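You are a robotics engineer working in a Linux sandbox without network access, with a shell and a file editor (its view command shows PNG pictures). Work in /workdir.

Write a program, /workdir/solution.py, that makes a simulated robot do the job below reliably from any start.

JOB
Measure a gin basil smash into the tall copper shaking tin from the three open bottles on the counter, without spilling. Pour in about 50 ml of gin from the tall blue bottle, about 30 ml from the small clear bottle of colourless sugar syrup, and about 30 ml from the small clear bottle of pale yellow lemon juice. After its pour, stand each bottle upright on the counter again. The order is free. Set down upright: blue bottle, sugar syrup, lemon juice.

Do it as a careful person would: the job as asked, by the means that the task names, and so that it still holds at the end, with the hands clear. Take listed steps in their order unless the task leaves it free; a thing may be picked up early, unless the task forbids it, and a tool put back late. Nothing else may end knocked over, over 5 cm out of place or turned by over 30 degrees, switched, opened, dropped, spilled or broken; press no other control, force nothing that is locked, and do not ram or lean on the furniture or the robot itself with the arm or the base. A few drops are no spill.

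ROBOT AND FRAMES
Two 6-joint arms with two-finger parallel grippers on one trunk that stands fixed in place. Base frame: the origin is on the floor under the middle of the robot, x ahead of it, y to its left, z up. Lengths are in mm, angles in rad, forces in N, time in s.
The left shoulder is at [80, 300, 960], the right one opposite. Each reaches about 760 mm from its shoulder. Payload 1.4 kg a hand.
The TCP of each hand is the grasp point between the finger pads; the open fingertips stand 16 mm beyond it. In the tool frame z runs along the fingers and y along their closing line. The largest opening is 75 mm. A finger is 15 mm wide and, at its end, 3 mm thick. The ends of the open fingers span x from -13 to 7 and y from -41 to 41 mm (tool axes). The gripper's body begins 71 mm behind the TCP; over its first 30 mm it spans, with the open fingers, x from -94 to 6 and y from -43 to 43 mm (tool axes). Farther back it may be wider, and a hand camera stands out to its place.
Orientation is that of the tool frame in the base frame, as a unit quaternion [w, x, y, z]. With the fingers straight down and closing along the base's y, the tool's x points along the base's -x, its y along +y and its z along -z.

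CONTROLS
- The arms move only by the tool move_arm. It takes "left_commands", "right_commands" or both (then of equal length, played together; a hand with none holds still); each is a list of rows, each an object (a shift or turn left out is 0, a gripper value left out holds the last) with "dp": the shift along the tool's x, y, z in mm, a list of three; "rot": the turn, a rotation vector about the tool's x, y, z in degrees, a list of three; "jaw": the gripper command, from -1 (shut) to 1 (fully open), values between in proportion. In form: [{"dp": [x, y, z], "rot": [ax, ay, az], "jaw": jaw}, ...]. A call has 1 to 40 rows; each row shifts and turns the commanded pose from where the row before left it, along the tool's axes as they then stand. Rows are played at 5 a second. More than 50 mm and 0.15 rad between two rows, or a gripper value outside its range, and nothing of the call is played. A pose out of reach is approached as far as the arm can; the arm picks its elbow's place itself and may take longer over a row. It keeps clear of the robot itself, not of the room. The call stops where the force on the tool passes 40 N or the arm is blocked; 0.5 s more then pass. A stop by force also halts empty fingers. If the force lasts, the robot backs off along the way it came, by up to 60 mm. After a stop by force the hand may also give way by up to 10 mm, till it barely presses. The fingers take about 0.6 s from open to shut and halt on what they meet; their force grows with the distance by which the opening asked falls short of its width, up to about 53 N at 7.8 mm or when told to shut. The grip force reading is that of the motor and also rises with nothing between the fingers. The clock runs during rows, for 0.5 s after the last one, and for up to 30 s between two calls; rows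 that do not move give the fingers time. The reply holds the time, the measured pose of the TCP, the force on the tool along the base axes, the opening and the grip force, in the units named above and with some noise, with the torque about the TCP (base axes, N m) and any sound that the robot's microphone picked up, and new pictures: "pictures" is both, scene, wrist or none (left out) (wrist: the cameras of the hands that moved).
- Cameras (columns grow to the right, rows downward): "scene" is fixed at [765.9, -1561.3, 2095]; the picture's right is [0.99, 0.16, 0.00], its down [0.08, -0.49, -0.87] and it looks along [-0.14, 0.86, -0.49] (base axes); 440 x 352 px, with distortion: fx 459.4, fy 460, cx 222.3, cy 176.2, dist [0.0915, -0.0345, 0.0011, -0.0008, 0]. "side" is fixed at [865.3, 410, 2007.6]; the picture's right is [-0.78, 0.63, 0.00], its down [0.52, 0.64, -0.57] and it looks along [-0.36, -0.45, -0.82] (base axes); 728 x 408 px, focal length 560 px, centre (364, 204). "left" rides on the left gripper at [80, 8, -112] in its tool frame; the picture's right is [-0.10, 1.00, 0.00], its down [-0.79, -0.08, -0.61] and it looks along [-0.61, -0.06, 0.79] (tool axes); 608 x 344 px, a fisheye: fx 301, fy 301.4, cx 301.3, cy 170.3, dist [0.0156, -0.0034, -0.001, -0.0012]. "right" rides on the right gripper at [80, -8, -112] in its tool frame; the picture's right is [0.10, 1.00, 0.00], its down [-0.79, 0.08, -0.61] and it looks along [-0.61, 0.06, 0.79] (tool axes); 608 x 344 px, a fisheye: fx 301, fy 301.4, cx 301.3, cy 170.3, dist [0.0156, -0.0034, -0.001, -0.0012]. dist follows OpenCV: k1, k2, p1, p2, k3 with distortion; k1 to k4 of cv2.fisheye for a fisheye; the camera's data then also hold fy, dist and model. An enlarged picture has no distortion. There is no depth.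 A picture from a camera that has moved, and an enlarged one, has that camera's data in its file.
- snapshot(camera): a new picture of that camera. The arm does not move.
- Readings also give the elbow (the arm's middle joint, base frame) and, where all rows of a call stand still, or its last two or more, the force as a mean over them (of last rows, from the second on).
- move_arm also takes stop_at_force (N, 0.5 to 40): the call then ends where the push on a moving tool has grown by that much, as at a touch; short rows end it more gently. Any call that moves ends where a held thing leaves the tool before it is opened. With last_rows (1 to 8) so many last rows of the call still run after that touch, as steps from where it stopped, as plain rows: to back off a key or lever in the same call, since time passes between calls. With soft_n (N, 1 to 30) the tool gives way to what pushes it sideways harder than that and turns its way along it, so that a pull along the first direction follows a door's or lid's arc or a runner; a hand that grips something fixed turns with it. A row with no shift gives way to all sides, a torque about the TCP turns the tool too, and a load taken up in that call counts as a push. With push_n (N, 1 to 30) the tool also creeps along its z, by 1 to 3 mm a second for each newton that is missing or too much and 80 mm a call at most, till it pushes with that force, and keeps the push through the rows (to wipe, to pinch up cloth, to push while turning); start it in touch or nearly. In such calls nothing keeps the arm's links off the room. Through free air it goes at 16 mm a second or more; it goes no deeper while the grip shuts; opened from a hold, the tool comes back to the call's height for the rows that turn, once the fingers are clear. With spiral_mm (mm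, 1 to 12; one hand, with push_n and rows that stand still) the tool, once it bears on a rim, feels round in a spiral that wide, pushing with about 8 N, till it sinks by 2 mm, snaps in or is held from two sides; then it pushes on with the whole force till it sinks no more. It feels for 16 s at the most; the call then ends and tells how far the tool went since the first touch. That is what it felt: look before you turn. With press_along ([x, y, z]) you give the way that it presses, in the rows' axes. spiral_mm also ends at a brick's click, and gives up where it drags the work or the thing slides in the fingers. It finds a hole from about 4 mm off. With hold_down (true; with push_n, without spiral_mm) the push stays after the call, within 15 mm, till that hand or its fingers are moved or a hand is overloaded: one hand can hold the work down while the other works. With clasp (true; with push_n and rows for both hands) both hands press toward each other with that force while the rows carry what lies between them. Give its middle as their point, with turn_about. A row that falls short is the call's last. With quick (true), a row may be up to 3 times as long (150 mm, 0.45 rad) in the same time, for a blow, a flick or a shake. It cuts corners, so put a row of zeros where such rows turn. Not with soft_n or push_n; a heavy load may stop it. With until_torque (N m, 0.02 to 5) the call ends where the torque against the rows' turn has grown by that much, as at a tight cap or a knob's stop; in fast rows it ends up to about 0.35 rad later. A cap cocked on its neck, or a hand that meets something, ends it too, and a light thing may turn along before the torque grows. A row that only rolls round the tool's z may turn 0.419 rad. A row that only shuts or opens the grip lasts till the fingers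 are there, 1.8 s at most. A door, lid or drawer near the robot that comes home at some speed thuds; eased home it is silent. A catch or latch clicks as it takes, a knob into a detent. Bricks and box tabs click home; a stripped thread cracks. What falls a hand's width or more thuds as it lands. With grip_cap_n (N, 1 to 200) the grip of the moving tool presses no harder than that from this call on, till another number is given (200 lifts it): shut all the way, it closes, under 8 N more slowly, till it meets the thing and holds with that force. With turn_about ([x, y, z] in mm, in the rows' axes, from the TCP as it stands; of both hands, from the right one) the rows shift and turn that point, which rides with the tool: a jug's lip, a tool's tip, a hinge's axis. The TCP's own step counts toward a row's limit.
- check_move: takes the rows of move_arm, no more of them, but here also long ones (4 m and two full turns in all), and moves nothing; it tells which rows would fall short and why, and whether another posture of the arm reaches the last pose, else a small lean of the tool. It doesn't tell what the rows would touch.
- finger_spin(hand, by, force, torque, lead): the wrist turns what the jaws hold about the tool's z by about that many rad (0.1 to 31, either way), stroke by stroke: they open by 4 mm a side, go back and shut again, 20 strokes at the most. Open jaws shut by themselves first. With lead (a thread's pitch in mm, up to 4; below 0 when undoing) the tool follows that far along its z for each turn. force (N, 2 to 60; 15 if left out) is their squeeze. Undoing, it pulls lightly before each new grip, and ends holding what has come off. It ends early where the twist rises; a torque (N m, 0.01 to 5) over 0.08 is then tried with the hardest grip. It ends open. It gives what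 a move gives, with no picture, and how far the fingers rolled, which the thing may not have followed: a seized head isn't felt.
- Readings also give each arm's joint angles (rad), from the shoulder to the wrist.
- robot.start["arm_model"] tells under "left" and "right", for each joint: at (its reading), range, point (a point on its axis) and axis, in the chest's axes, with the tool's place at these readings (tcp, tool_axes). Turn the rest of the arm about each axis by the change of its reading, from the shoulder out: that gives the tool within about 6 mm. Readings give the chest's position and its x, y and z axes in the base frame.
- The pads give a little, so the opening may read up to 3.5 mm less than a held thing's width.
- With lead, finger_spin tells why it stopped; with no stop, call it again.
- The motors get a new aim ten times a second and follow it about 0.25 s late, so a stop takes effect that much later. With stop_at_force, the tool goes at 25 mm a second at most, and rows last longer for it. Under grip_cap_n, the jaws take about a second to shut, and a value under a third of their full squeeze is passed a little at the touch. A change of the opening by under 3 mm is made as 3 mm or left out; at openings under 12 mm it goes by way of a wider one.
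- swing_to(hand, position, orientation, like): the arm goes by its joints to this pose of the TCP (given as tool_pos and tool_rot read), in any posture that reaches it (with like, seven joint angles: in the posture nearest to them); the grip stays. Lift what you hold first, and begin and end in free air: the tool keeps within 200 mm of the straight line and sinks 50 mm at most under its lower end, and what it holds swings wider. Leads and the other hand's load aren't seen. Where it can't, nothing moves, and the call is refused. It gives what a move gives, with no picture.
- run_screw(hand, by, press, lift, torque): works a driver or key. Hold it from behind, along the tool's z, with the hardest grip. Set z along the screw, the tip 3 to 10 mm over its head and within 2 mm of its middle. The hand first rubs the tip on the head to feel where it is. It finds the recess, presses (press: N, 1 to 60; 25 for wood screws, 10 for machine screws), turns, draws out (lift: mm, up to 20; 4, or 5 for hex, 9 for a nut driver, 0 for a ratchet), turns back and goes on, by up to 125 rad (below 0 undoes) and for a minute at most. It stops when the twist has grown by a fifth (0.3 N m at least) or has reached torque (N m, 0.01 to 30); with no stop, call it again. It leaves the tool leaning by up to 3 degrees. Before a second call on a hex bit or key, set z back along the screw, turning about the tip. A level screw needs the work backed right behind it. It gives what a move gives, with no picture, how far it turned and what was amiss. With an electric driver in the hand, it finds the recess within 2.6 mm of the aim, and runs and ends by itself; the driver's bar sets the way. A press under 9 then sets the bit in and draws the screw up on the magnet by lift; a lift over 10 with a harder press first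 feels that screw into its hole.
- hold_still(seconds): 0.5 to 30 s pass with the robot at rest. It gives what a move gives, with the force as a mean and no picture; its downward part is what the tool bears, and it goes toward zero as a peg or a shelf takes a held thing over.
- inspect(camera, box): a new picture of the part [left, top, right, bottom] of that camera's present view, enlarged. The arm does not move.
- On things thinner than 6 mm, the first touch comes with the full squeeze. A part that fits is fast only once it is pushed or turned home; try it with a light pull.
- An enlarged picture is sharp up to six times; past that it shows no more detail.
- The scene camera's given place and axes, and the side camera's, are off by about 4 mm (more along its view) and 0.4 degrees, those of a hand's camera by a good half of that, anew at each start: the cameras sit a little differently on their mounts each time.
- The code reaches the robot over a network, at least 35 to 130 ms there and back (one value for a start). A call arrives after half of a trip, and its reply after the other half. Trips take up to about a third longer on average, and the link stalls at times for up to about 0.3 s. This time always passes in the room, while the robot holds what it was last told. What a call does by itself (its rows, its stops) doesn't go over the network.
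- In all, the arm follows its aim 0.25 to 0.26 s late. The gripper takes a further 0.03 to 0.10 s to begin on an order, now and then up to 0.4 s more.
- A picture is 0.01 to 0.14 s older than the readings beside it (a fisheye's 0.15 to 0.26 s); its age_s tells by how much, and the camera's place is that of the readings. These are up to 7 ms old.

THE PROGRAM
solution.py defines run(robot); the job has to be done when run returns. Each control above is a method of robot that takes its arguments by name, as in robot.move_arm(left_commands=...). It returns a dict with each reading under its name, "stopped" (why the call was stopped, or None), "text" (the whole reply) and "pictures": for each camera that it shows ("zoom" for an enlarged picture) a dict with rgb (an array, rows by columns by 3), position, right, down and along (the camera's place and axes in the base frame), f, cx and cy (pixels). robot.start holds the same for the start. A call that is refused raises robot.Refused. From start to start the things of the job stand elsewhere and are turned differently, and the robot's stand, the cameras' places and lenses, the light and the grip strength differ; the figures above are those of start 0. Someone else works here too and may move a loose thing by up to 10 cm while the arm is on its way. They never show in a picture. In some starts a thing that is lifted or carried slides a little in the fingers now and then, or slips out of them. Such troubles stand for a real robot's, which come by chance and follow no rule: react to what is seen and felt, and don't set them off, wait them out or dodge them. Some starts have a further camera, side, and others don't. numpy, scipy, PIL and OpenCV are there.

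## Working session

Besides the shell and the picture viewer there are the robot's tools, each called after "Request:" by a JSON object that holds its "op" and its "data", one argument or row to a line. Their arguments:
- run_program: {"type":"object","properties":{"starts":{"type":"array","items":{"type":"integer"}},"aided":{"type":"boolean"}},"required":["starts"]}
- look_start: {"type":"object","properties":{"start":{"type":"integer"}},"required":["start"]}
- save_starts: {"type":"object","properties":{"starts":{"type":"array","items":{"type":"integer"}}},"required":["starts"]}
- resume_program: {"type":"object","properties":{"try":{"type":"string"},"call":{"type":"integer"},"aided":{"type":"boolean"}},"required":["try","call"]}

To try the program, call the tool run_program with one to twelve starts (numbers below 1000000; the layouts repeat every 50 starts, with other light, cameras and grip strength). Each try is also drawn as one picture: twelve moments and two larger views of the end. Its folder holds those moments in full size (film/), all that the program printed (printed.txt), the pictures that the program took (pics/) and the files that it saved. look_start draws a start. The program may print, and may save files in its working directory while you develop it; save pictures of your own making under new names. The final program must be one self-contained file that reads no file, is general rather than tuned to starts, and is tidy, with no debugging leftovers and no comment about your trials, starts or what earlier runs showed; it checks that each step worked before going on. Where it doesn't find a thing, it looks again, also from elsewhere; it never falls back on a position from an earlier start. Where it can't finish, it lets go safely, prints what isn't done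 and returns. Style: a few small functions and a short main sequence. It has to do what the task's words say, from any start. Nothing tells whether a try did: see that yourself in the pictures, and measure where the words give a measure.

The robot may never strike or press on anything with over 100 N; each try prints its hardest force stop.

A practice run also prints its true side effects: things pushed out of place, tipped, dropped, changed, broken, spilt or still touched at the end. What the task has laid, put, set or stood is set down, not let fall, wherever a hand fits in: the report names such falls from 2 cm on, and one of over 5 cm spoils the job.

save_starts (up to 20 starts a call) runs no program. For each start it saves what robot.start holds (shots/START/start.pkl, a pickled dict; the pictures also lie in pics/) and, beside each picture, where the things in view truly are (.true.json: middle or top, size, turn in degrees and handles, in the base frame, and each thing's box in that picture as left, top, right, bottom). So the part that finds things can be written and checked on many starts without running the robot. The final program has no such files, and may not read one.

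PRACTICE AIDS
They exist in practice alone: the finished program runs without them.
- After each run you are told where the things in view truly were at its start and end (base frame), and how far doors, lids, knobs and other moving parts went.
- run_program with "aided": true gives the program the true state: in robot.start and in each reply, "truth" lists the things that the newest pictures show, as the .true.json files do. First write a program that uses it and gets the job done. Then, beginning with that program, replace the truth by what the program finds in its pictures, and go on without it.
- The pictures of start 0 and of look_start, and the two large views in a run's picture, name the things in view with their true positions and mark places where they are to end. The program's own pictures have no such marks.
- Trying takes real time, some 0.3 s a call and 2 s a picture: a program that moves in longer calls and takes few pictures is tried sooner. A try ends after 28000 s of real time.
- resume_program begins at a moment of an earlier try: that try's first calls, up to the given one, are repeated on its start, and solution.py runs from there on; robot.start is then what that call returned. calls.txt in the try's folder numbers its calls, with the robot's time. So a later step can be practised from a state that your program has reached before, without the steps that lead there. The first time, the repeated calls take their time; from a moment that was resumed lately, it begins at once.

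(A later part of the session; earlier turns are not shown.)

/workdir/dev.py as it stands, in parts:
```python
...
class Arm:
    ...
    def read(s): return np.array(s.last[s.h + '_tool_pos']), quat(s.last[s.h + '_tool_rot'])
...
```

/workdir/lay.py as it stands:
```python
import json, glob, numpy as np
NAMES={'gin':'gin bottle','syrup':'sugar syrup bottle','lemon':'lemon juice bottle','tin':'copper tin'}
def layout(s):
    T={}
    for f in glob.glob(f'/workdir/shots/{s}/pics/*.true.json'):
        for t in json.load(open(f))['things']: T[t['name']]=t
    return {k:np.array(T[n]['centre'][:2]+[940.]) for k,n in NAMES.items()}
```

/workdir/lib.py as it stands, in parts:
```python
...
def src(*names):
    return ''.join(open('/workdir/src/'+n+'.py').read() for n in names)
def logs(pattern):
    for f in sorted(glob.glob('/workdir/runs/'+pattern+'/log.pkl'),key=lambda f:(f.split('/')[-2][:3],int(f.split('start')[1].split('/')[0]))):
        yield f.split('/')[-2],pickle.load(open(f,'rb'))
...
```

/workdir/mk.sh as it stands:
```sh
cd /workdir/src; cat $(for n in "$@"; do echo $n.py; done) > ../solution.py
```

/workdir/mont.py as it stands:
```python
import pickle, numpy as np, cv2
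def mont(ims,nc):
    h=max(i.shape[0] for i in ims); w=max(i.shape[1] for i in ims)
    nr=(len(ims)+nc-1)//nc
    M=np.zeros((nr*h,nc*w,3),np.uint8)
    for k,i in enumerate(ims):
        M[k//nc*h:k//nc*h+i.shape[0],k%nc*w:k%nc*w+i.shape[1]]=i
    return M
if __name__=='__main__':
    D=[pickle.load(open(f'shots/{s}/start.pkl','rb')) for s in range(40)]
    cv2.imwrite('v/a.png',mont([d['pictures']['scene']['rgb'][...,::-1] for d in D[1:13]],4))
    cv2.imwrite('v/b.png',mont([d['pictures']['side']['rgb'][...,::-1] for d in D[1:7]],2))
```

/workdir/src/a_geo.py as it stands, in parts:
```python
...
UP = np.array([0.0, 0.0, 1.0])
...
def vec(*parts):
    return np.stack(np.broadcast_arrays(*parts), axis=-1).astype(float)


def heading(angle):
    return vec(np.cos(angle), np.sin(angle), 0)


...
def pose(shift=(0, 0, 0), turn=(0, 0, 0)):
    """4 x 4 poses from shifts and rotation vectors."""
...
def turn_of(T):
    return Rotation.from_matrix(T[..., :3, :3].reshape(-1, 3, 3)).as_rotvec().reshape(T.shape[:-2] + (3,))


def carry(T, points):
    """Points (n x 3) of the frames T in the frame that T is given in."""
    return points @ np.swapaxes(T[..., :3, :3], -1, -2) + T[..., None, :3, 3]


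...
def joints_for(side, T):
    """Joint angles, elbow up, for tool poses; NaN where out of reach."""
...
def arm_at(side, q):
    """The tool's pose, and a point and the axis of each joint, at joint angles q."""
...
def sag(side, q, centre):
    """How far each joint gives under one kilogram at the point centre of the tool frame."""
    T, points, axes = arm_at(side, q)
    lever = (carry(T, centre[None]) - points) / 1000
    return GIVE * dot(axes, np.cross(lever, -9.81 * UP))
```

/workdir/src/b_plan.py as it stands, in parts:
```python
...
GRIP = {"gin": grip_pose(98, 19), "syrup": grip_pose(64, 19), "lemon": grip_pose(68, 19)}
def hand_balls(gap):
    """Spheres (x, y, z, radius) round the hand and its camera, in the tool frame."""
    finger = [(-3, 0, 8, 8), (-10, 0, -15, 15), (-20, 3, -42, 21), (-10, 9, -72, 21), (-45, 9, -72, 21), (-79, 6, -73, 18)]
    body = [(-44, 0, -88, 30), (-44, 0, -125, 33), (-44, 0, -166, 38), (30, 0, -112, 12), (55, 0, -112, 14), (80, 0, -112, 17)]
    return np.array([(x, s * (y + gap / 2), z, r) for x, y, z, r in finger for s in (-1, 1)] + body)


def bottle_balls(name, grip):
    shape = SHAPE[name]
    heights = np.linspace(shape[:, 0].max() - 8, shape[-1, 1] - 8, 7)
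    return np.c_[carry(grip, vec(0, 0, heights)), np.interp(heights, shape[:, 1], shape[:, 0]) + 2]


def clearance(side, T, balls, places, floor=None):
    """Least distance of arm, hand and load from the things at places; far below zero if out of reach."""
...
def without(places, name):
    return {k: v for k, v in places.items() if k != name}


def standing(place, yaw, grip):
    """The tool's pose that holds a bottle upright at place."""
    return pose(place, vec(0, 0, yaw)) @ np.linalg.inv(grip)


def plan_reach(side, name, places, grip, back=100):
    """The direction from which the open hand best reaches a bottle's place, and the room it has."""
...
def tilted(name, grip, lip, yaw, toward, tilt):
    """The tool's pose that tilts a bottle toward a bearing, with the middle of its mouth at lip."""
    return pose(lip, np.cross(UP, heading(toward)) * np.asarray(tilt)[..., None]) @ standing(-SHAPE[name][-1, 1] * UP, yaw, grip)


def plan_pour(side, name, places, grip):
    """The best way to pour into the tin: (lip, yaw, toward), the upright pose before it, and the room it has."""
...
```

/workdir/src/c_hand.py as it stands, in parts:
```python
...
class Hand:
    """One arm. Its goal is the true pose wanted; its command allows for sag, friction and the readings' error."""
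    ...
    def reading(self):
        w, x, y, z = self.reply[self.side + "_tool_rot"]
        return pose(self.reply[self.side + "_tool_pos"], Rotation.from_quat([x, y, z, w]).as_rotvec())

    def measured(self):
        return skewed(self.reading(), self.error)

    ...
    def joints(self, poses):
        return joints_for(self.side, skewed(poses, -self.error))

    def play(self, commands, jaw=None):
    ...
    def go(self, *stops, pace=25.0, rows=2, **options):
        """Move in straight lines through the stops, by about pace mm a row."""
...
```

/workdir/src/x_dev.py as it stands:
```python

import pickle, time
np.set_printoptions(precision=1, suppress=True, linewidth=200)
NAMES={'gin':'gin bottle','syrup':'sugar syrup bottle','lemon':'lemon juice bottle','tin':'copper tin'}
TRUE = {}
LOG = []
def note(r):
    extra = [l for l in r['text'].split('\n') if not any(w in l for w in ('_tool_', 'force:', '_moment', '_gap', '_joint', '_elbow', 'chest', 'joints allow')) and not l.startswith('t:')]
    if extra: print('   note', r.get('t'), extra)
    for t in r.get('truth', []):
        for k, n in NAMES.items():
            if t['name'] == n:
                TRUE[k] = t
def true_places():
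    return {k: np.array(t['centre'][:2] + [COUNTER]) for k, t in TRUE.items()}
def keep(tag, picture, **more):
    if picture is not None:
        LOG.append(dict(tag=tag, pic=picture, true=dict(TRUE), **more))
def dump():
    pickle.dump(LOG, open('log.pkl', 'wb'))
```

View /workdir/v/a.png

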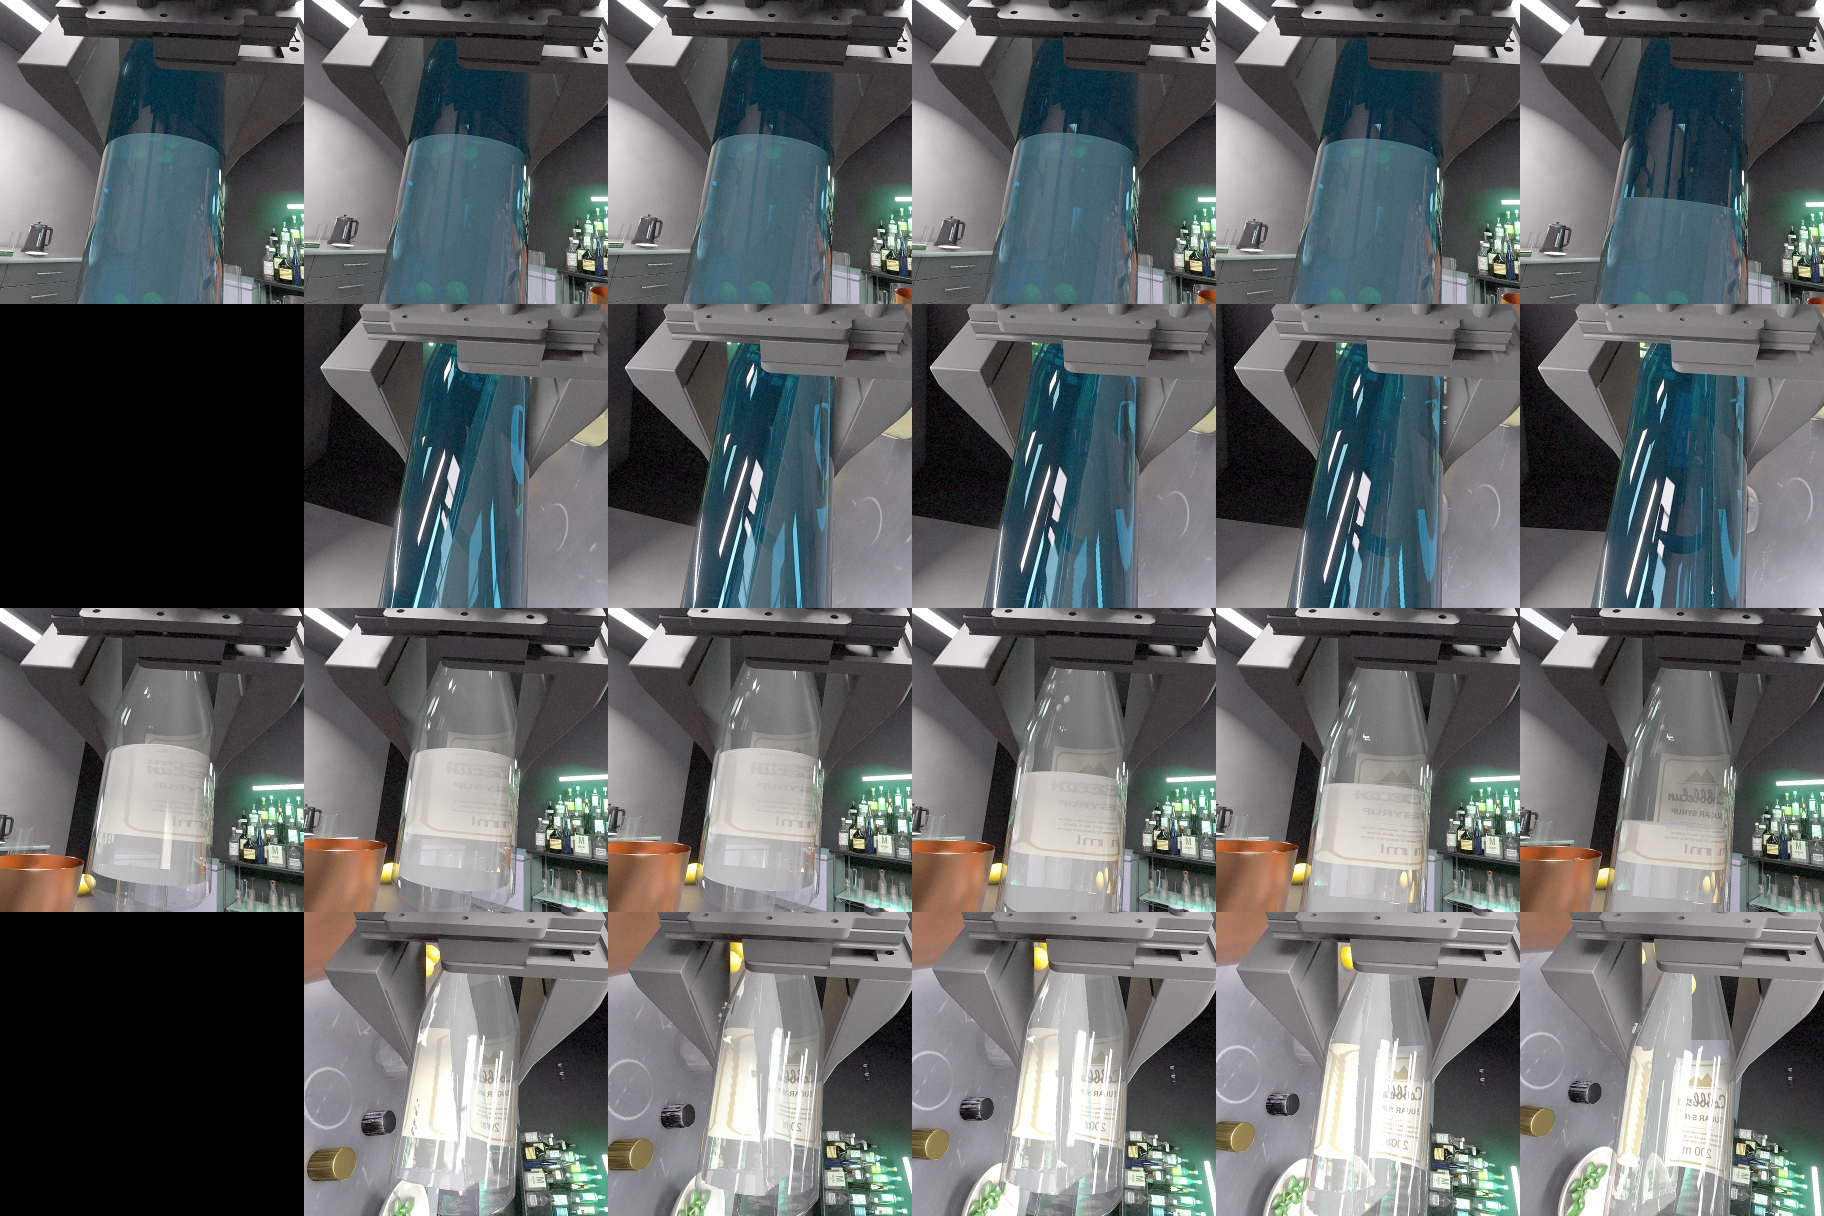

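```bash
cd /workdir && sed -n 1,12p runs/015_start3/calls.txt; cat > src/x_t.py <<'E'
def run(robot):
    print(robot.start['text'])
    r = robot.hold_still(seconds=0.5); print(r['text'])
E
sh mk.sh a_geo b_plan c_hand d_cam e_fit x_dev x_t
```

```text
1 3.7 s move_arm
2 7.4 s move_arm
3 11.0 s move_arm
4 11.1 s inspect
5 15.1 s move_arm
6 16.1 s move_arm
7 17.1 s move_arm
8 18.0 s move_arm
9 18.1 s inspect
10 22.2 s move_arm
11 23.8 s move_arm
12 23.9 s snapshot
```

Request:
{"op": "resume_program", "data": {
  "try": "015_start3",
  "call": 64,
  "aided": true
}}

```text
start 3: the program ran to its end; ended at 117 s after 1 calls; force stops 0; side effects: gin f8 is still touched; picture: runs/016_start3/film.png
truly, at the start (base frame, mm): gin bottle middle [416.0, -59.0, 1080.0], turned 152.0 degrees; copper tin middle [579.0, 87.0, 1028.0], turned 3.0 degrees; sugar syrup bottle middle [590.0, -219.0, 1038.0], turned -103.0 degrees; lemon juice bottle middle [526.0, 282.0, 1038.0], turned -22.0 degrees; lemon juicer middle [690.0, 380.0, 973.0], turned -90.0 degrees; double rocks glass middle [650.0, -410.0, 1014.0], turned -90.0 degrees; spring strainer middle [450.0, -852.0, 950.0], turned -90.0 degrees
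truly, at the end (base frame, mm): gin bottle middle [407.0, -59.0, 1082.0], turned 156.0 degrees; copper tin middle [579.0, 87.0, 1028.0], turned 3.0 degrees; mixing counter top [690.0, -500.0, 940.0], turned -90.0 degrees; sugar syrup bottle middle [590.0, -219.0, 1038.0], turned -103.0 degrees; lemon juice bottle middle [526.0, 282.0, 1038.0], turned -22.0 degrees; sugar syrup bottle cap middle [730.0, -170.0, 958.0], turned -90.0 degrees; double rocks glass middle [650.0, -410.0, 1014.0], turned -90.0 degrees; gin bottle cap middle [790.0, -100.0, 958.0], turned -90.0 degrees; mixing glass middle [790.0, 25.0, 1014.0], turned -90.0 degrees; drip grate top [668.0, -485.0, 962.0], turned -90.0 degrees; lemon juice bottle cap middle [750.0, 200.0, 955.0], turned -90.0 degrees; shaker tin middle [675.0, -575.0, 1050.0], turned -90.0 degrees; small shaker tin middle [675.0, -575.0, 1183.0], turned -90.0 degrees
t: 115.9
left_tool_pos: [403.5, -63.9, 1064.1]
left_tool_rot: [0.534, 0.328, 0.751, -0.21]
left_contact_force: [0.2, -0.3, -2.4]
left_moment: [0.02, 0.08, 0.04]
left_finger_gap: 59.2
left_grasp_force: 56.0
left_joint angles: [0.829, 0.075, 0.0, 1.876, -0.031, 1.611, -0.023]
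left_elbow: [86.8, 270.9, 1223.2]
right_tool_pos: [294.1, -361.9, 1093.8]
right_tool_rot: [0.575, 0.105, 0.808, -0.073]
right_contact_force: [0.3, -0.2, -0.3]
right_moment: [-0.02, 0.01, -0.03]
right_finger_gap: 75.2
right_grasp_force: 0.0
right_joint angles: [-0.26, -0.976, 0.0, 2.351, 0.532, 1.567, 0.002]
right_elbow: [-131.9, -249.1, 1107.9]
left joints allow a turn about the tool's z of: [1.92, -2.094]
chest position: [-0.2, 0.0, 960.1]
chest axes: [[1.0, 0.0, 0.0], [0.0, 1.0, 0.0], [0.0, 0.0, 1.0]]
stops so far: 1
stopped in row 8 (left hand): the arm was blocked; the commanded pose is now the measured one
t: 117.0
left_tool_pos: [403.5, -63.9, 1064.1]
left_tool_rot: [0.534, 0.328, 0.751, -0.21]
left_contact_force: [0.7, -0.1, -1.5]
left_mean force: [-0.53, -0.25, -1.15]
left_moment: [0.06, 0.09, 0.04]
left_finger_gap: 59.6
left_grasp_force: 56.1
left_joint angles: [0.829, 0.075, 0.0, 1.878, -0.033, 1.609, -0.023]
left_elbow: [86.8, 270.9, 1223.2]
right_tool_pos: [294.1, -361.9, 1093.8]
right_tool_rot: [0.575, 0.105, 0.808, -0.073]
right_contact_force: [-0.3, 0.1, -1.2]
right_mean force: [0.06, 0.02, 0.1]
right_moment: [-0.03, -0.01, 0.0]
right_finger_gap: 75.2
right_grasp_force: 0.1
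right_joint angles: [-0.26, -0.976, 0.0, 2.351, 0.532, 1.567, 0.002]
right_elbow: [-131.9, -249.1, 1107.9]
chest position: [-0.2, 0.0, 960.1]
chest axes: [[1.0, 0.0, 0.0], [0.0, 1.0, 0.0], [0.0, 0.0, 1.0]]
stops so far: 1
```

```bash
cd /workdir && cat > t1.py <<'E'
from lib import *
exec(src('a_geo','b_plan'))
from lay import layout
def off(side,T,m=.6):
    q=joints_for(side,T); d=-m*sag(side,q,carry(GRIP['gin'],vec(0,0,[100]))[0]); C=arm_at(side,q+d)[0]
    return np.linalg.norm(C[:3,3]-T[:3,3]).round(1),np.degrees(np.linalg.norm(turn_of(np.linalg.inv(T)@C))).round(1),np.degrees(d),np.degrees(q+d)
for s,side in((3,'left'),(7,'right')):
    P=layout(s); g=GRIP['gin']; yaw,_=plan_reach(side,'gin',P,g); way,ready,_=plan_pour(side,'gin',P,g)
    for T in (standing(P['gin']+25*UP,yaw,g),ready,tilted('gin',g,*way,1.2),tilted('gin',g,*way,1.57)): print(s,*off(side,T))
E
python3 t1.py; grep -n "blocked" -r runs/*/printed.txt | head
```

```text
3 64.8 11.3 [-0.  -2.  -2.2 -7.1  0.  -0. ] [-45.2   3.7 104.8 -10.9  90.   -0. ]
3 55.2 10.6 [-0.  -2.  -2.  -6.5 -0.8 -0. ] [-49.4  10.1  61.9  28.6  63.7  -9.5]
3 45.9 8.5 [-0.  -2.  -1.9 -4.8  2.3 -1.2] [-28.1  14.4  74.8  31.  119.4 -57.7]
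3 41.3 7.6 [-0.  -1.9 -1.7 -4.2  2.9 -1.3] [-25.6  19.2  60.   41.9 134.1 -73.9]
7 71.5 11.7 [-0.  -2.4 -2.2 -7.1 -0.  -0. ] [45.2 22.9 79.8 -5.4 90.  -0. ]
7 59.1 10.9 [-0.  -2.2 -2.  -6.7  0.7  0. ] [ 54.5  21.2  46.8  31.8 112.6   8. ]
7 67.6 10.9 [-0.  -2.5 -2.1 -6.5 -1.1  1.3] [39.  31.7 60.4  8.3 69.7 67.6]
7 66.2 10.5 [-0.  -2.5 -2.1 -6.5 -1.   1.4] [38.1 32.8 52.3  9.7 62.2 89. ]
runs/015_start3/printed.txt:21:   note 115.9 ['stops so far: 1', 'stopped in row 8 (left hand): the arm was blocked; the commanded pose is now the measured one']
runs/015_start3/printed.txt:41:<run_path>.Trouble: stopped in row 8 (left hand): the arm was blocked; the commanded pose is now the measured one
runs/016_start3/printed.txt:22:stopped in row 8 (left hand): the arm was blocked; the commanded pose is now the measured one
```

```bash
cd /workdir && cat > src/x_t.py <<'E'
def run(robot):
    note(robot.start) if 'truth' in robot.start else 0
    robot.start = dict(robot.hold_still(seconds=0.5), pictures={})
    name = 'gin'; grip = GRIP[name]
    P = {'gin': np.array([416, -59, 940.]), 'tin': np.array([579, 87, 940.]), 'syrup': np.array([590, -219, 940.]), 'lemon': np.array([526, 282, 940.])}
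    yaw, _ = plan_reach('left', name, P, grip); P['gin'] = np.array([409, -63, 940.])
    way, ready, _ = plan_pour('left', name, P, grip)
    h = Hand(robot, 'left'); h.error = np.r_[np.radians([-2.4, 3.5]), -16.3]; h.centre = carry(grip, vec(0, 0, [100]))[0]; h.load = .6
    h.goal = ready; q = h.joints(ready); h.command = arm_at('left', q - .6 * sag('left', q, h.centre))[0]
    print((h.measured() - ready)[:3, 3])
    for lift, pace in ((60, 10), (60, 20), (60, 30), (60, 40), (25, 10), (25, 15), (25, 20), (25, 30)):
        try:
            t = h.reply['t']
            h.go(standing(P[name] + lift * UP, yaw, grip), pace=pace)
            print(lift, pace, round(h.reply['t'] - t, 1), (h.measured() - h.goal)[:3, 3], h.reply['left_contact_force'], TRUE['gin']['centre'], TRUE['gin']['tilt'])
            h.go(ready, pace=20, wait=3)
        except Trouble as e:
            print(lift, pace, e, h.reading()[:3, 3], TRUE['gin'])
            h.go(pose(10 * UP) @ h.goal, load=.6, rows=8); h.go(ready, pace=20, wait=3)
E
sh mk.sh a_geo b_plan c_hand d_cam e_fit x_dev x_t
```

```text
(no output)
```

Request:
{"op": "resume_program", "data": {
  "try": "015_start3",
  "call": 63,
  "aided": true
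}}

```text
start 3: the program crashed; ended at 125 s after 5 calls; force stops 0; side effects: gin f8 is still touched; picture: runs/017_start3/film.png
truly, at the start (base frame, mm): gin bottle middle [416.0, -59.0, 1080.0], turned 152.0 degrees; copper tin middle [579.0, 87.0, 1028.0], turned 3.0 degrees; sugar syrup bottle middle [590.0, -219.0, 1038.0], turned -103.0 degrees; lemon juice bottle middle [526.0, 282.0, 1038.0], turned -22.0 degrees; lemon juicer middle [690.0, 380.0, 973.0], turned -90.0 degrees; double rocks glass middle [650.0, -410.0, 1014.0], turned -90.0 degrees; spring strainer middle [450.0, -852.0, 950.0], turned -90.0 degrees
truly, at the end (base frame, mm): gin bottle middle [404.0, -56.0, 1095.0], turned 156.0 degrees; copper tin middle [579.0, 87.0, 1028.0], turned 3.0 degrees; mixing counter top [690.0, -500.0, 940.0], turned -90.0 degrees; sugar syrup bottle middle [590.0, -219.0, 1038.0], turned -103.0 degrees; lemon juice bottle middle [526.0, 282.0, 1038.0], turned -22.0 degrees; sugar syrup bottle cap middle [730.0, -170.0, 958.0], turned -90.0 degrees; double rocks glass middle [650.0, -410.0, 1014.0], turned -90.0 degrees; mixing glass middle [790.0, 25.0, 1014.0], turned -90.0 degrees; gin bottle cap middle [790.0, -100.0, 958.0], turned -90.0 degrees; drip grate top [668.0, -485.0, 962.0], turned -90.0 degrees; lemon juice bottle cap middle [750.0, 200.0, 955.0], turned -90.0 degrees; shaker tin middle [675.0, -575.0, 1050.0], turned -90.0 degrees; small shaker tin middle [675.0, -575.0, 1183.0], turned -90.0 degrees
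   note 113.1 ['1.59 times; it has an f, cx and cy of its own']
[ 1.8 -1.9  4.7]
60 10 3.3 [ 0.9 -4.4  6.5] [-0.3, -1.8, -6.0] [414.0, -65.0, 1136.0] 2
   note 122.5 ['stops so far: 1', 'stopped in row 7 (left hand): the arm was blocked; the commanded pose is now the measured one']
60 20 stopped in row 7 (left hand): the arm was blocked; the commanded pose is now the measured one [ 401.5  -61.1 1076.5] {'name': 'gin bottle', 'centre': [406.0, -58.0, 1094.0], 'size': [65.0, 65.0, 281.0], 'yaw': 156.0, 'tilt': 7, 'foot_top_z': [949.0, 1238.0]}
   note 125.3 ['stops so far: 2', 'stopped in row 8 (left hand): the arm was blocked; the commanded pose is now the measured one']
Traceback (most recent call last):
  File "solution.py", line 476, in run
    h.go(standing(P[name] + lift * UP, yaw, grip), pace=pace)
    ~~~~^^^^^^^^^^^^^^^^^^^^^^^^^^^^^^^^^^^^^^^^^^^^^^^^^^^^^
  File "solution.py", line 287, in go
    self.follow(poses[1:], **options)
    ~~~~~~~~~~~^^^^^^^^^^^^^^^^^^^^^^
  File "solution.py", line 278, in follow
    self.play(arm_at(self.side, np.concatenate([q] + [q[-1:]] * wait))[0])
    ~~~~~~~~~^^^^^^^^^^^^^^^^^^^^^^^^^^^^^^^^^^^^^^^^^^^^^^^^^^^^^^^^^^^^^
  File "solution.py", line 266, in play
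    raise Trouble(self.reply["stopped"])
<run_path>.Trouble: stopped in row 7 (left hand): the arm was blocked; the commanded pose is now the measured one

During handling of the above exception, another exception occurred:

Traceback (most recent call last):
  File "solution.py", line 481, in run
    h.go(pose(10 * UP) @ h.goal, load=.6, rows=8); h.go(ready, pace=20, wait=3)
    ~~~~^^^^^^^^^^^^^^^^^^^^^^^^^^^^^^^^^^^^^^^^^
  File "solution.py", line 287, in go
    self.follow(poses[1:], **options)
    ~~~~~~~~~~~^^^^^^^^^^^^^^^^^^^^^^
  File "solution.py", line 278, in follow
    self.play(arm_at(self.side, np.concatenate([q] + [q[-1:]] * wait))[0])
    ~~~~~~~~~^^^^^^^^^^^^^^^^^^^^^^^^^^^^^^^^^^^^^^^^^^^^^^^^^^^^^^^^^^^^^
  File "solution.py", line 266, in play
    raise Trouble(self.reply["stopped"])
<run_path>.Trouble: stopped in row 8 (left hand): the arm was blocked; the commanded pose is now the measured one
```

```bash
cd /workdir && python3 - <<'E'
s=open('src/x_t.py').read()
a=s.index("    for lift, pace")
s=s[:a]+'''    def at(lift, back=0, turn=0): return standing(P[name] + lift * UP - back * heading(yaw), yaw + turn, grip)
    h.go(at(200), pace=8)
    def attempt(label, T, **k):
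        t = h.reply['t']; n = k.get('rows')
        try:
            h.go(T, **k); print(label, 'ok', round(h.reply['t'] - t, 1), (h.measured() - h.goal)[:3, 3], 'cmd-meas', (h.command - h.reading())[:3, 3])
        except Trouble as e:
            print(label, str(e)[:17], round(h.reply['t'] - t, 1), (h.measured() - T)[:3, 3])
            z = h.reading()[2, 3]
            h.play(np.array([h.command] * 3)); print('   after zero rows', h.reading()[2, 3] - z)
            for load in (.2, .4, .6): h.go(pose(12 * UP) @ h.goal, load=load, rows=4)
            print('   after ramp', h.reading()[2, 3] - z)
            h.go(at(200), pace=6); raise
    try:
        for pace in (10, 15, 20, 30):
            attempt(f'back {pace}', at(200, 100), pace=pace); attempt(f'forth {pace}', at(200), pace=pace)
        for pace in (10, 14, 17, 20, 30):
            attempt(f'down {pace}', at(110), pace=pace); attempt(f'up {pace}', at(200), pace=pace)
    except Trouble as e:
        print(e)
'''
open('src/x_t.py','w').write(s)
E
sh mk.sh a_geo b_plan c_hand d_cam e_fit x_dev x_t
```

```text
(no output)
```

Request:
{"op": "resume_program", "data": {
  "try": "015_start3",
  "call": 63
}}

```text
start 3: the program ran to its end; ended at 151 s after 18 calls; force stops 0; side effects: gin f8 is still touched; picture: runs/018_start3/film.png
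truly, at the start (base frame, mm): gin bottle middle [416.0, -59.0, 1080.0], turned 152.0 degrees; copper tin middle [579.0, 87.0, 1028.0], turned 3.0 degrees; sugar syrup bottle middle [590.0, -219.0, 1038.0], turned -103.0 degrees; lemon juice bottle middle [526.0, 282.0, 1038.0], turned -22.0 degrees; lemon juicer middle [690.0, 380.0, 973.0], turned -90.0 degrees; double rocks glass middle [650.0, -410.0, 1014.0], turned -90.0 degrees; spring strainer middle [450.0, -852.0, 950.0], turned -90.0 degrees
truly, at the end (base frame, mm): gin bottle middle [400.0, -51.0, 1271.0], turned 155.0 degrees; copper tin middle [579.0, 87.0, 1028.0], turned 3.0 degrees; sugar syrup bottle middle [590.0, -219.0, 1038.0], turned -103.0 degrees; lemon juice bottle middle [526.0, 282.0, 1038.0], turned -22.0 degrees; double rocks glass middle [650.0, -410.0, 1014.0], turned -90.0 degrees; drip grate top [668.0, -485.0, 962.0], turned -90.0 degrees; sugar syrup bottle cap middle [730.0, -170.0, 958.0], turned -90.0 degrees; shaker tin middle [675.0, -575.0, 1050.0], turned -90.0 degrees; small shaker tin middle [675.0, -575.0, 1183.0], turned -90.0 degrees
[ 1.8 -2.   4.8]
back 10 ok 2.6 [ 1.4 -3.9  9.2] cmd-meas [-1.6  4.4 46.4]
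forth 10 ok 2.7 [-2.9  0.  11.3] cmd-meas [ 0.9  2.4 50.5]
back 15 ok 2.0 [ 1.  -3.2  8.8] cmd-meas [-1.2  3.7 46.8]
forth 15 ok 2.0 [-2.1  0.  12.6] cmd-meas [ 0.1  2.4 49.2]
back 20 ok 1.7 [ 1.3 -1.7  7.3] cmd-meas [-1.5  2.2 48.3]
forth 20 ok 1.8 [-2.3  0.5 12.4] cmd-meas [ 0.3  1.9 49.4]
back 30 ok 1.3 [ 0.6 -2.7 10.4] cmd-meas [-0.8  3.2 45.2]
forth 30 ok 1.4 [-1.9 -0.1 11.9] cmd-meas [-0.1  2.5 49.9]
down 10 ok 2.4 [ 0.9 -4.4  5. ] cmd-meas [ 1.5  2.1 60.1]
up 10 ok 2.5 [-2.8  0.4 12.6] cmd-meas [ 0.8  2.  49.2]
   note 140.9 ['stops so far: 1', 'stopped in row 7 (left hand): the arm was blocked; the commanded pose is now the measured one']
down 14 stopped in row 7  2.5 [ -7.5   2.6 -39.4]
   note 142.1 ['stops so far: 1']
   after zero rows -0.3000000000001819
   note 143.5 ['stops so far: 1']
   note 144.8 ['stops so far: 1']
   note 146.2 ['stops so far: 1']
   after ramp 73.5
   note 150.6 ['stops so far: 2', 'stopped in row 16 (left hand): the arm was blocked; the commanded pose is now the measured one']
stopped in row 16 (left hand): the arm was blocked; the commanded pose is now the measured one
```

```bash
cd /workdir && python3 - <<'E'
s=open('src/x_t.py').read()
a=s.index("    def attempt")
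s=s[:a]+'''    def attempt(label, T, **k):
        t = h.reply['t']; l0 = (h.command - h.reading())[2, 3]
        try:
            h.go(T, **k); print(label, k, 'ok', round(h.reply['t'] - t, 1), 'lag %.0f -> %.0f' % (l0, (h.command - h.reading())[2, 3]))
        except Trouble as e:
            print(label, k, str(e)[:17], round(h.reply['t'] - t, 1), 'lag %.0f' % l0, (h.measured() - T)[:3, 3])
            q = joints_for('left', h.reading()); h.load = .6
            h.command = arm_at('left', q - .52 * sag('left', q, h.centre))[0]
            h.go(T, wait=2); print('     back at', (h.measured() - T)[:3, 3])
    for wait in (3, 1, 0):
        for pace in (14, 20, 30, 6):
            attempt('down', at(110), pace=pace, wait=wait); attempt('up', at(200), pace=pace, wait=wait)
'''
open('src/x_t.py','w').write(s)
s=open('src/x_dev.py').read()
s=s.replace("'joints allow'))","'joints allow', 'stops so far', 'taken', 'of its own', 'blocked'))")
open('src/x_dev.py','w').write(s)
E
sh mk.sh a_geo b_plan c_hand d_cam e_fit x_dev x_t
```

```text
(no output)
```

Request:
{"op": "resume_program", "data": {
  "try": "015_start3",
  "call": 63
}}

```text
start 3: the program crashed; ended at 123 s after 4 calls; force stops 0; side effects: gin f8 is still touched; picture: runs/019_start3/film.png
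truly, at the start (base frame, mm): gin bottle middle [416.0, -59.0, 1080.0], turned 152.0 degrees; copper tin middle [579.0, 87.0, 1028.0], turned 3.0 degrees; sugar syrup bottle middle [590.0, -219.0, 1038.0], turned -103.0 degrees; lemon juice bottle middle [526.0, 282.0, 1038.0], turned -22.0 degrees; lemon juicer middle [690.0, 380.0, 973.0], turned -90.0 degrees; double rocks glass middle [650.0, -410.0, 1014.0], turned -90.0 degrees; spring strainer middle [450.0, -852.0, 950.0], turned -90.0 degrees
truly, at the end (base frame, mm): gin bottle middle [410.0, -60.0, 1133.0], turned 155.0 degrees; copper tin middle [579.0, 87.0, 1028.0], turned 3.0 degrees; mixing counter top [690.0, -500.0, 940.0], turned -90.0 degrees; sugar syrup bottle middle [590.0, -219.0, 1038.0], turned -103.0 degrees; lemon juice bottle middle [526.0, 282.0, 1038.0], turned -22.0 degrees; sugar syrup bottle cap middle [730.0, -170.0, 958.0], turned -90.0 degrees; double rocks glass middle [650.0, -410.0, 1014.0], turned -90.0 degrees; mixing glass middle [790.0, 25.0, 1014.0], turned -90.0 degrees; gin bottle cap middle [790.0, -100.0, 958.0], turned -90.0 degrees; drip grate top [668.0, -485.0, 962.0], turned -90.0 degrees; shaker tin middle [675.0, -575.0, 1050.0], turned -90.0 degrees; lemon juice bottle cap middle [750.0, 200.0, 955.0], turned -90.0 degrees; small shaker tin middle [675.0, -575.0, 1183.0], turned -90.0 degrees
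[ 1.8 -2.   4.8]
down {'pace': 14, 'wait': 3} stopped in row 10 3.1 lag 51 [ -6.8   2.8 -38.4]
Traceback (most recent call last):
  File "solution.py", line 478, in attempt
    h.go(T, **k); print(label, k, 'ok', round(h.reply['t'] - t, 1), 'lag %.0f -> %.0f' % (l0, (h.command - h.reading())[2, 3]))
    ~~~~^^^^^^^^
  File "solution.py", line 287, in go
    self.follow(poses[1:], **options)
    ~~~~~~~~~~~^^^^^^^^^^^^^^^^^^^^^^
  File "solution.py", line 278, in follow
    self.play(arm_at(self.side, np.concatenate([q] + [q[-1:]] * wait))[0])
    ~~~~~~~~~^^^^^^^^^^^^^^^^^^^^^^^^^^^^^^^^^^^^^^^^^^^^^^^^^^^^^^^^^^^^^
  File "solution.py", line 266, in play
    raise Trouble(self.reply["stopped"])
<run_path>.Trouble: stopped in row 10 (left hand): the arm was blocked; the commanded pose is now the measured one

During handling of the above exception, another exception occurred:

Traceback (most recent call last):
  File "solution.py", line 486, in run
    attempt('down', at(110), pace=pace, wait=wait); attempt('up', at(200), pace=pace, wait=wait)
    ~~~~~~~^^^^^^^^^^^^^^^^^^^^^^^^^^^^^^^^^^^^^^^
  File "solution.py", line 483, in attempt
    h.go(T, wait=2); print('     back at', (h.measured() - T)[:3, 3])
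    ~~~~^^^^^^^^^^^
  File "solution.py", line 287, in go
    self.follow(poses[1:], **options)
    ~~~~~~~~~~~^^^^^^^^^^^^^^^^^^^^^^
  File "solution.py", line 278, in follow
    self.play(arm_at(self.side, np.concatenate([q] + [q[-1:]] * wait))[0])
    ~~~~~~~~~^^^^^^^^^^^^^^^^^^^^^^^^^^^^^^^^^^^^^^^^^^^^^^^^^^^^^^^^^^^^^
  File "solution.py", line 266, in play
    raise Trouble(self.reply["stopped"])
<run_path>.Trouble: stopped in row 4 (left hand): the arm was blocked; the commanded pose is now the measured one
```

```bash
cd /workdir && python3 - <<'E'
s=open('src/x_t.py').read()
a=s.index("    def attempt")
s=s[:a]+'''    def resync(T):
        q = h.joints(T); h.load = .6; h.goal = T
        h.command = arm_at('left', q - .6 * sag('left', q, h.centre))[0]
        h.reply = robot.swing_to(hand='left', position=h.command[:3, 3].tolist(), orientation=np.roll(Rotation.from_matrix(h.command[:3, :3]).as_quat(), 1).tolist())
        if h.reply['stopped']: print('swing stopped', h.reply['stopped'])
    def lag():
        D = np.linalg.inv(h.reading()) @ h.command
        return '%.1f mm %.1f deg F %.1f' % (np.linalg.norm(D[:3, 3]), np.degrees(np.linalg.norm(turn_of(D))), h.reply['left_contact_force'][2])
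    def attempt(label, T, **k):
        t = h.reply['t']; l0 = lag()
        try:
            h.go(T, **k); print(label, k, 'ok', round(h.reply['t'] - t, 1), l0, '->', lag())
        except Trouble as e:
            print(label, k, 'BLOCK', str(e)[11:17], round(h.reply['t'] - t, 1), l0, (h.measured() - T)[:3, 3])
            resync(T)
    for pace in (14, 20, 30, 6, 10, 10):
        attempt('down', at(110), pace=pace); attempt('  zero', at(110)); attempt('up', at(200), pace=pace)
    for back in (60, 120):
        attempt('back', at(200, back), pace=20); attempt('down', at(110, back), pace=20); attempt('up', at(200, back), pace=20)
    attempt('forth', at(200, -40), pace=20); attempt('  zero', at(200, -40)); attempt('forth', at(200, -80), pace=20); attempt('  zero', at(200, -80))
'''
open('src/x_t.py','w').write(s)
E
sh mk.sh a_geo b_plan c_hand d_cam e_fit x_dev x_t
```

```text
(no output)
```

Request:
{"op": "resume_program", "data": {
  "try": "015_start3",
  "call": 63
}}

```text
start 3: the program crashed; ended at 173 s after 36 calls; force stops 0; side effects: gin f8 is still touched; picture: runs/020_start3/film.png
truly, at the start (base frame, mm): gin bottle middle [416.0, -59.0, 1080.0], turned 152.0 degrees; copper tin middle [579.0, 87.0, 1028.0], turned 3.0 degrees; sugar syrup bottle middle [590.0, -219.0, 1038.0], turned -103.0 degrees; lemon juice bottle middle [526.0, 282.0, 1038.0], turned -22.0 degrees; lemon juicer middle [690.0, 380.0, 973.0], turned -90.0 degrees; double rocks glass middle [650.0, -410.0, 1014.0], turned -90.0 degrees; spring strainer middle [450.0, -852.0, 950.0], turned -90.0 degrees
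truly, at the end (base frame, mm): gin bottle middle [439.0, -88.0, 1269.0], turned 155.0 degrees; copper tin middle [579.0, 87.0, 1028.0], turned 3.0 degrees; sugar syrup bottle middle [590.0, -219.0, 1038.0], turned -103.0 degrees; lemon juice bottle middle [526.0, 282.0, 1038.0], turned -22.0 degrees; double rocks glass middle [650.0, -410.0, 1014.0], turned -90.0 degrees; sugar syrup bottle cap middle [730.0, -170.0, 958.0], turned -90.0 degrees; drip grate top [668.0, -485.0, 962.0], turned -90.0 degrees; shaker tin middle [675.0, -575.0, 1050.0], turned -90.0 degrees; mixing glass middle [790.0, 25.0, 1014.0], turned -90.0 degrees; gin bottle cap middle [790.0, -100.0, 958.0], turned -90.0 degrees; small shaker tin middle [675.0, -575.0, 1183.0], turned -90.0 degrees
F -11.2 -> 51.3 mm 9.3 deg F -14.5
  zero {} ok 1.0 51.3 mm 9.3 deg F -14.5 -> 51.1 mm 9.3 deg F -10.7
forth {'pace': 20} BLOCK ut of  0.0 51.1 mm 9.3 deg F -10.7 [-29.5  29.9  12.7]
  r = _umath_linalg.det(a, signature=signature)
Traceback (most recent call last):
  File "solution.py", line 486, in attempt
    h.go(T, **k); print(label, k, 'ok', round(h.reply['t'] - t, 1), l0, '->', lag())
    ~~~~^^^^^^^^
  File "solution.py", line 287, in go
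    self.follow(poses[1:], **options)
    ~~~~~~~~~~~^^^^^^^^^^^^^^^^^^^^^^
  File "solution.py", line 273, in follow
    raise Trouble("a pose is out of reach")
<run_path>.Trouble: a pose is out of reach

During handling of the above exception, another exception occurred:

Traceback (most recent call last):
  File "solution.py", line 494, in run
    attempt('forth', at(200, -40), pace=20); attempt('  zero', at(200, -40)); attempt('forth', at(200, -80), pace=20); attempt('  zero', at(200, -80))
                                                                              ~~~~~~~^^^^^^^^^^^^^^^^^^^^^^^^^^^^^^^^
  File "solution.py", line 489, in attempt
    resync(T)
    ~~~~~~^^^
  File "solution.py", line 478, in resync
    h.reply = robot.swing_to(hand='left', position=h.command[:3, 3].tolist(), orientation=np.roll(Rotation.from_matrix(h.command[:3, :3]).as_quat(), 1).tolist())
                                                                                                  ~~~~~~~~~~~~~~~~~~~~^^^^^^^^^^^^^^^^^^^
  File "scipy/spatial/transform/_rotation.pyx", line 1159, in scipy.spatial.transform._rotation.Rotation.from_matrix
numpy.linalg.LinAlgError: SVD did not converge
```

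```bash
cd /workdir && head -32 runs/020_start3/printed.txt | cut -c1-150
```

```text
[ 1.8 -2.   4.8]
down {'pace': 14} ok 2.0 50.5 mm 9.7 deg F -11.1 -> 61.9 mm 11.4 deg F -0.7
  zero {} BLOCK row 2  1.4 61.9 mm 11.4 deg F -0.7 [ -6.8   3.  -40.1]
up {'pace': 14} ok 2.0 64.7 mm 11.0 deg F -7.1 -> 49.4 mm 9.1 deg F -12.6
down {'pace': 20} ok 1.6 49.4 mm 9.1 deg F -12.6 -> 63.0 mm 11.4 deg F 0.2
  zero {} BLOCK row 2  1.5 63.0 mm 11.4 deg F 0.2 [ -6.9   4.1 -40.7]
up {'pace': 20} ok 1.6 70.8 mm 12.0 deg F -9.8 -> 50.5 mm 9.2 deg F -15.3
down {'pace': 30} ok 1.2 50.5 mm 9.2 deg F -15.3 -> 63.7 mm 11.5 deg F -0.5
  zero {} BLOCK row 2  1.4 63.7 mm 11.5 deg F -0.5 [ -6.3   4.1 -41.7]
up {'pace': 30} ok 1.1 68.3 mm 11.7 deg F -10.2 -> 50.4 mm 9.3 deg F -16.0
down {'pace': 6} ok 3.6 50.4 mm 9.3 deg F -16.0 -> 61.8 mm 11.4 deg F 0.6
  zero {} BLOCK row 2  1.5 61.8 mm 11.4 deg F 0.6 [ -6.6   4.8 -40.1]
up {'pace': 6} ok 3.7 68.4 mm 11.7 deg F -6.6 -> 52.4 mm 9.2 deg F -15.0
down {'pace': 10} BLOCK row 9  2.9 52.4 mm 9.2 deg F -15.0 [ -5.7   4.1 -41.4]
  zero {} BLOCK row 2  1.5 70.1 mm 11.9 deg F -3.8 [ -6.6   4.5 -46.3]
up {'pace': 10} ok 2.5 72.2 mm 12.2 deg F -8.8 -> 51.1 mm 9.3 deg F -14.1
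down {'pace': 10} ok 2.3 51.1 mm 9.3 deg F -14.1 -> 62.5 mm 11.3 deg F -0.4
  zero {} BLOCK row 2  1.5 62.5 mm 11.3 deg F -0.4 [ -6.4   4.1 -40.8]
up {'pace': 10} ok 2.4 68.1 mm 11.6 deg F -0.9 -> 50.5 mm 9.4 deg F -14.4
back {'pace': 20} ok 1.2 50.5 mm 9.4 deg F -14.4 -> 53.1 mm 10.3 deg F -6.9
down {'pace': 20} ok 1.8 53.1 mm 10.3 deg F -6.9 -> 56.6 mm 10.7 deg F 0.3
up {'pace': 20} ok 1.5 56.6 mm 10.7 deg F 0.3 -> 48.5 mm 8.9 deg F -11.1
back {'pace': 20} ok 1.2 48.5 mm 8.9 deg F -11.1 -> 44.3 mm 8.8 deg F 0.3
down {'pace': 20} BLOCK row 5  2.1 44.3 mm 8.8 deg F 0.3 [ -6.7   5.8 -35.1]
up {'pace': 20} ok 1.6 56.4 mm 10.8 deg F -10.1 -> 45.6 mm 8.8 deg F -11.2
forth {'pace': 20} ok 2.2 45.6 mm 8.8 deg F -11.2 -> 51.3 mm 9.3 deg F -14.5
  zero {} ok 1.0 51.3 mm 9.3 deg F -14.5 -> 51.1 mm 9.3 deg F -10.7
forth {'pace': 20} BLOCK ut of  0.0 51.1 mm 9.3 deg F -10.7 [-29.5  29.9  12.7]
numpy/linalg/_linalg.py:2431: RuntimeWarning: invalid v
  r = _umath_linalg.det(a, signature=signature)
Traceback (most recent call last):
  File "solution.py", line 486, in attempt
```

```bash
cd /workdir && python3 - <<'E'
s=open('src/x_t.py').read()
a=s.index("    def lag():")
s=s[:a]+'''    rng = np.random.default_rng(1)
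    for k in range(70):
        while True:
            T = at(rng.uniform(110, 200), rng.uniform(-30, 170), rng.uniform(-1.1, .3))
            if min(clearance('left', pose(z * UP) @ T, np.r_[hand_balls(60), bottle_balls(name, grip)], without(P, name)) for z in (-60, 20, 60)) > 30: break
        d = rng.choice([-25, 25]); stage = 0
        try:
            h.go(pose(d * UP) @ T); stage = 1; h.go(T, pace=4); stage = 2
            rec = dict(cmd=h.command, read=h.reading(), F=h.reply['left_contact_force'], M=h.reply['left_moment'], d=d)
            h.go(T); LOG.append(dict(rec, ok=1))
        except Trouble as e:
            if stage == 2: LOG.append(dict(rec, ok=0))
            else: print('early', k, stage, d, e)
            resync(pose(20 * UP) @ T)
        dump()
'''
open('src/x_t.py','w').write(s)
E
sh mk.sh a_geo b_plan c_hand d_cam e_fit x_dev x_t
```

```text
(no output)
```

Request:
{"op": "resume_program", "data": {
  "try": "015_start3",
  "call": 63
}}

```text
start 3: the program ran to its end; ended at 456 s after 212 calls; force stops 0; side effects: gin f8 is still touched; picture: runs/021_start3/film.png
truly, at the start (base frame, mm): gin bottle middle [416.0, -59.0, 1080.0], turned 152.0 degrees; copper tin middle [579.0, 87.0, 1028.0], turned 3.0 degrees; sugar syrup bottle middle [590.0, -219.0, 1038.0], turned -103.0 degrees; lemon juice bottle middle [526.0, 282.0, 1038.0], turned -22.0 degrees; lemon juicer middle [690.0, 380.0, 973.0], turned -90.0 degrees; double rocks glass middle [650.0, -410.0, 1014.0], turned -90.0 degrees; spring strainer middle [450.0, -852.0, 950.0], turned -90.0 degrees
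truly, at the end (base frame, mm): gin bottle middle [336.0, 19.0, 1256.0], turned 159.0 degrees; copper tin middle [579.0, 87.0, 1028.0], turned 3.0 degrees; sugar syrup bottle middle [590.0, -219.0, 1038.0], turned -103.0 degrees; lemon juice bottle middle [526.0, 282.0, 1038.0], turned -22.0 degrees; double rocks glass middle [650.0, -410.0, 1014.0], turned -90.0 degrees; drip grate top [668.0, -485.0, 962.0], turned -90.0 degrees; shaker tin middle [675.0, -575.0, 1050.0], turned -90.0 degrees; small shaker tin middle [675.0, -575.0, 1183.0], turned -90.0 degrees
[ 1.8 -2.   4.8]
early 1 1 25 stopped in row 7 (left hand): the arm was blocked; the commanded pose is now the measured one
early 39 1 25 stopped in row 7 (left hand): the arm was blocked; the commanded pose is now the measured one
early 44 1 25 stopped in row 7 (left hand): the arm was blocked; the commanded pose is now the measured one
early 47 1 25 stopped in row 7 (left hand): the arm was blocked; the commanded pose is now the measured one
early 49 0 -25 stopped in row 12 (left hand): the arm was blocked; the commanded pose is now the measured one
early 50 1 25 stopped in row 7 (left hand): the arm was blocked; the commanded pose is now the measured one
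early 64 1 25 stopped in row 7 (left hand): the arm was blocked; the commanded pose is now the measured one
```

```bash
cd /workdir && cat > t1.py <<'E'
from lib import *
exec(src('a_geo','b_plan'))
L=list(logs('021*'))[0][1]; R=[]
for e in L:
    D=np.linalg.inv(e['read'])@e['cmd']; dq=np.degrees(joints_for('left',e['read'])-joints_for('left',e['cmd']))
    R.append((np.linalg.norm(D[:3,3]),np.degrees(np.linalg.norm(turn_of(D))),dq[3],e['F'][2],np.linalg.norm(e['F']),np.linalg.norm(e['M'])*10,e['d'],e['ok']))
R=np.array(sorted(R)); 
for r in R: print(' '.join('%5.1f'%x for x in r[:6]),'down' if r[6]>0 else 'up  ','' if r[7] else 'BLOCK')
E
python3 t1.py
```

```text
 25.0   6.4   2.5  -1.8   5.2   0.8 down 
 25.0   6.5   2.5  -0.2   4.0   0.5 down 
 25.8   6.0   2.2  -9.3  10.0   1.5 up   
 26.7   6.5   3.1  -9.1   9.8   1.4 up   
 27.5   6.1   1.9 -10.6  12.2   2.0 up   
 28.4   7.0   3.7 -12.4  14.1   2.4 up   
 28.7   6.5   3.1  -8.2   8.7   1.5 up   
 29.0   6.5   2.2  -9.3  10.4   1.5 up   
 29.2   7.0   3.2   2.4   7.9   0.5 down 
 32.4   8.2   5.1  -1.0   3.7   0.5 down 
 33.6   7.3   3.8 -10.3  11.7   1.7 up   
 34.1   7.6   4.1 -10.7  11.5   1.7 up   
 35.6   7.5   3.4 -12.2  14.5   1.6 up   
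 36.7   7.6   4.0  -9.8  10.8   1.1 up   
 37.2   8.9   5.6  -0.8   3.6   1.2 down 
 39.3   8.0   4.4 -10.1  10.9   1.6 up   
 39.6   8.3   4.3 -10.6  11.8   1.8 up   
 40.9   8.3   4.6 -13.1  14.2   1.7 up   
 42.0   9.5   6.2  -1.4   4.7   1.0 down 
 43.0   8.3   4.3  -7.2   7.7   1.7 up   
 43.6   9.1   5.8 -12.0  13.0   1.3 up   
 43.9   8.4   4.3 -10.0  10.9   1.5 up   
 44.5   9.6   7.1  -2.2   3.1   0.2 down 
 44.6   8.9   5.8  -8.9   9.0   1.0 up   
 44.7   9.5   5.7  -0.8   4.6   0.5 down 
 44.7   9.2   5.5  -3.0   4.3   1.6 down 
 45.0   9.0   5.5  -9.5  10.0   1.1 up   
 45.1   9.1   5.9  -4.9   5.1   0.7 up   
 45.2   8.7   5.4  -9.2   9.7   1.5 up   
 45.4   9.9   6.6  -0.1   3.0   1.3 down 
 45.6   9.8   6.8  -1.2   2.7   0.7 down 
 46.1   9.2   6.0  -8.7   9.0   1.4 up   
 46.2   9.0   5.6 -10.2  10.6   1.0 up   
 46.2   8.9   5.0  -1.3   7.9   1.1 down 
 46.4   8.7   4.9 -12.1  14.7   2.5 up   
 46.6   9.5   6.3  -1.2   5.1   0.4 down 
 46.7   8.7   5.3  -9.0   9.4   1.4 up   
 46.8   9.1   5.4  -9.6  10.0   1.1 up   
 47.4   8.9   5.4  -9.6  10.1   1.2 up   
 47.4   9.2   5.9  -9.8  10.0   1.0 up   
 48.4   9.3   6.0 -10.1  10.3   1.7 up   
 48.9   9.3   5.8  -9.1  10.3   1.5 up   
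 49.5   9.3   5.6 -10.2  10.5   1.0 up   
 49.5   9.2   5.8 -11.0  11.9   1.6 up   
 49.7   9.8   6.5  -1.5   6.0   0.7 down 
 50.5   9.3   5.8 -11.2  12.5   1.4 up   
 51.0   9.2   5.4 -13.0  14.6   1.7 up   
 51.5   9.4   5.6 -10.3  11.4   1.0 up   
 51.9   9.6   5.9   1.2   7.3   0.9 down 
 52.1   9.6   5.9 -13.4  15.9   2.0 up   
 52.2   9.5   5.8 -13.0  14.3   1.6 up   
 52.3  10.1   6.2  -0.4   3.6   1.0 down 
 52.8   9.4   5.7  -9.4  10.7   1.1 up   
 52.8  10.3   6.6  -2.5   4.9   0.9 down 
 53.7  10.6   6.6  -4.3   4.6   1.0 down 
 53.9   9.6   6.0  -5.7   5.7   1.8 up   
 53.9  10.8   7.5  -0.4   5.0   0.9 down 
 54.2  10.7   7.3   0.2   6.1   1.3 down 
 54.4   9.7   5.8  -9.3  11.1   0.8 up   
 54.5   9.6   5.9 -10.0  11.1   1.4 up   
 55.1  10.8   7.1   1.3   7.0   1.3 down 
 57.8  11.1   7.5   1.4   9.5   1.3 down 
 59.6  11.1   7.5   0.3   5.8   0.9 down BLOCK
```

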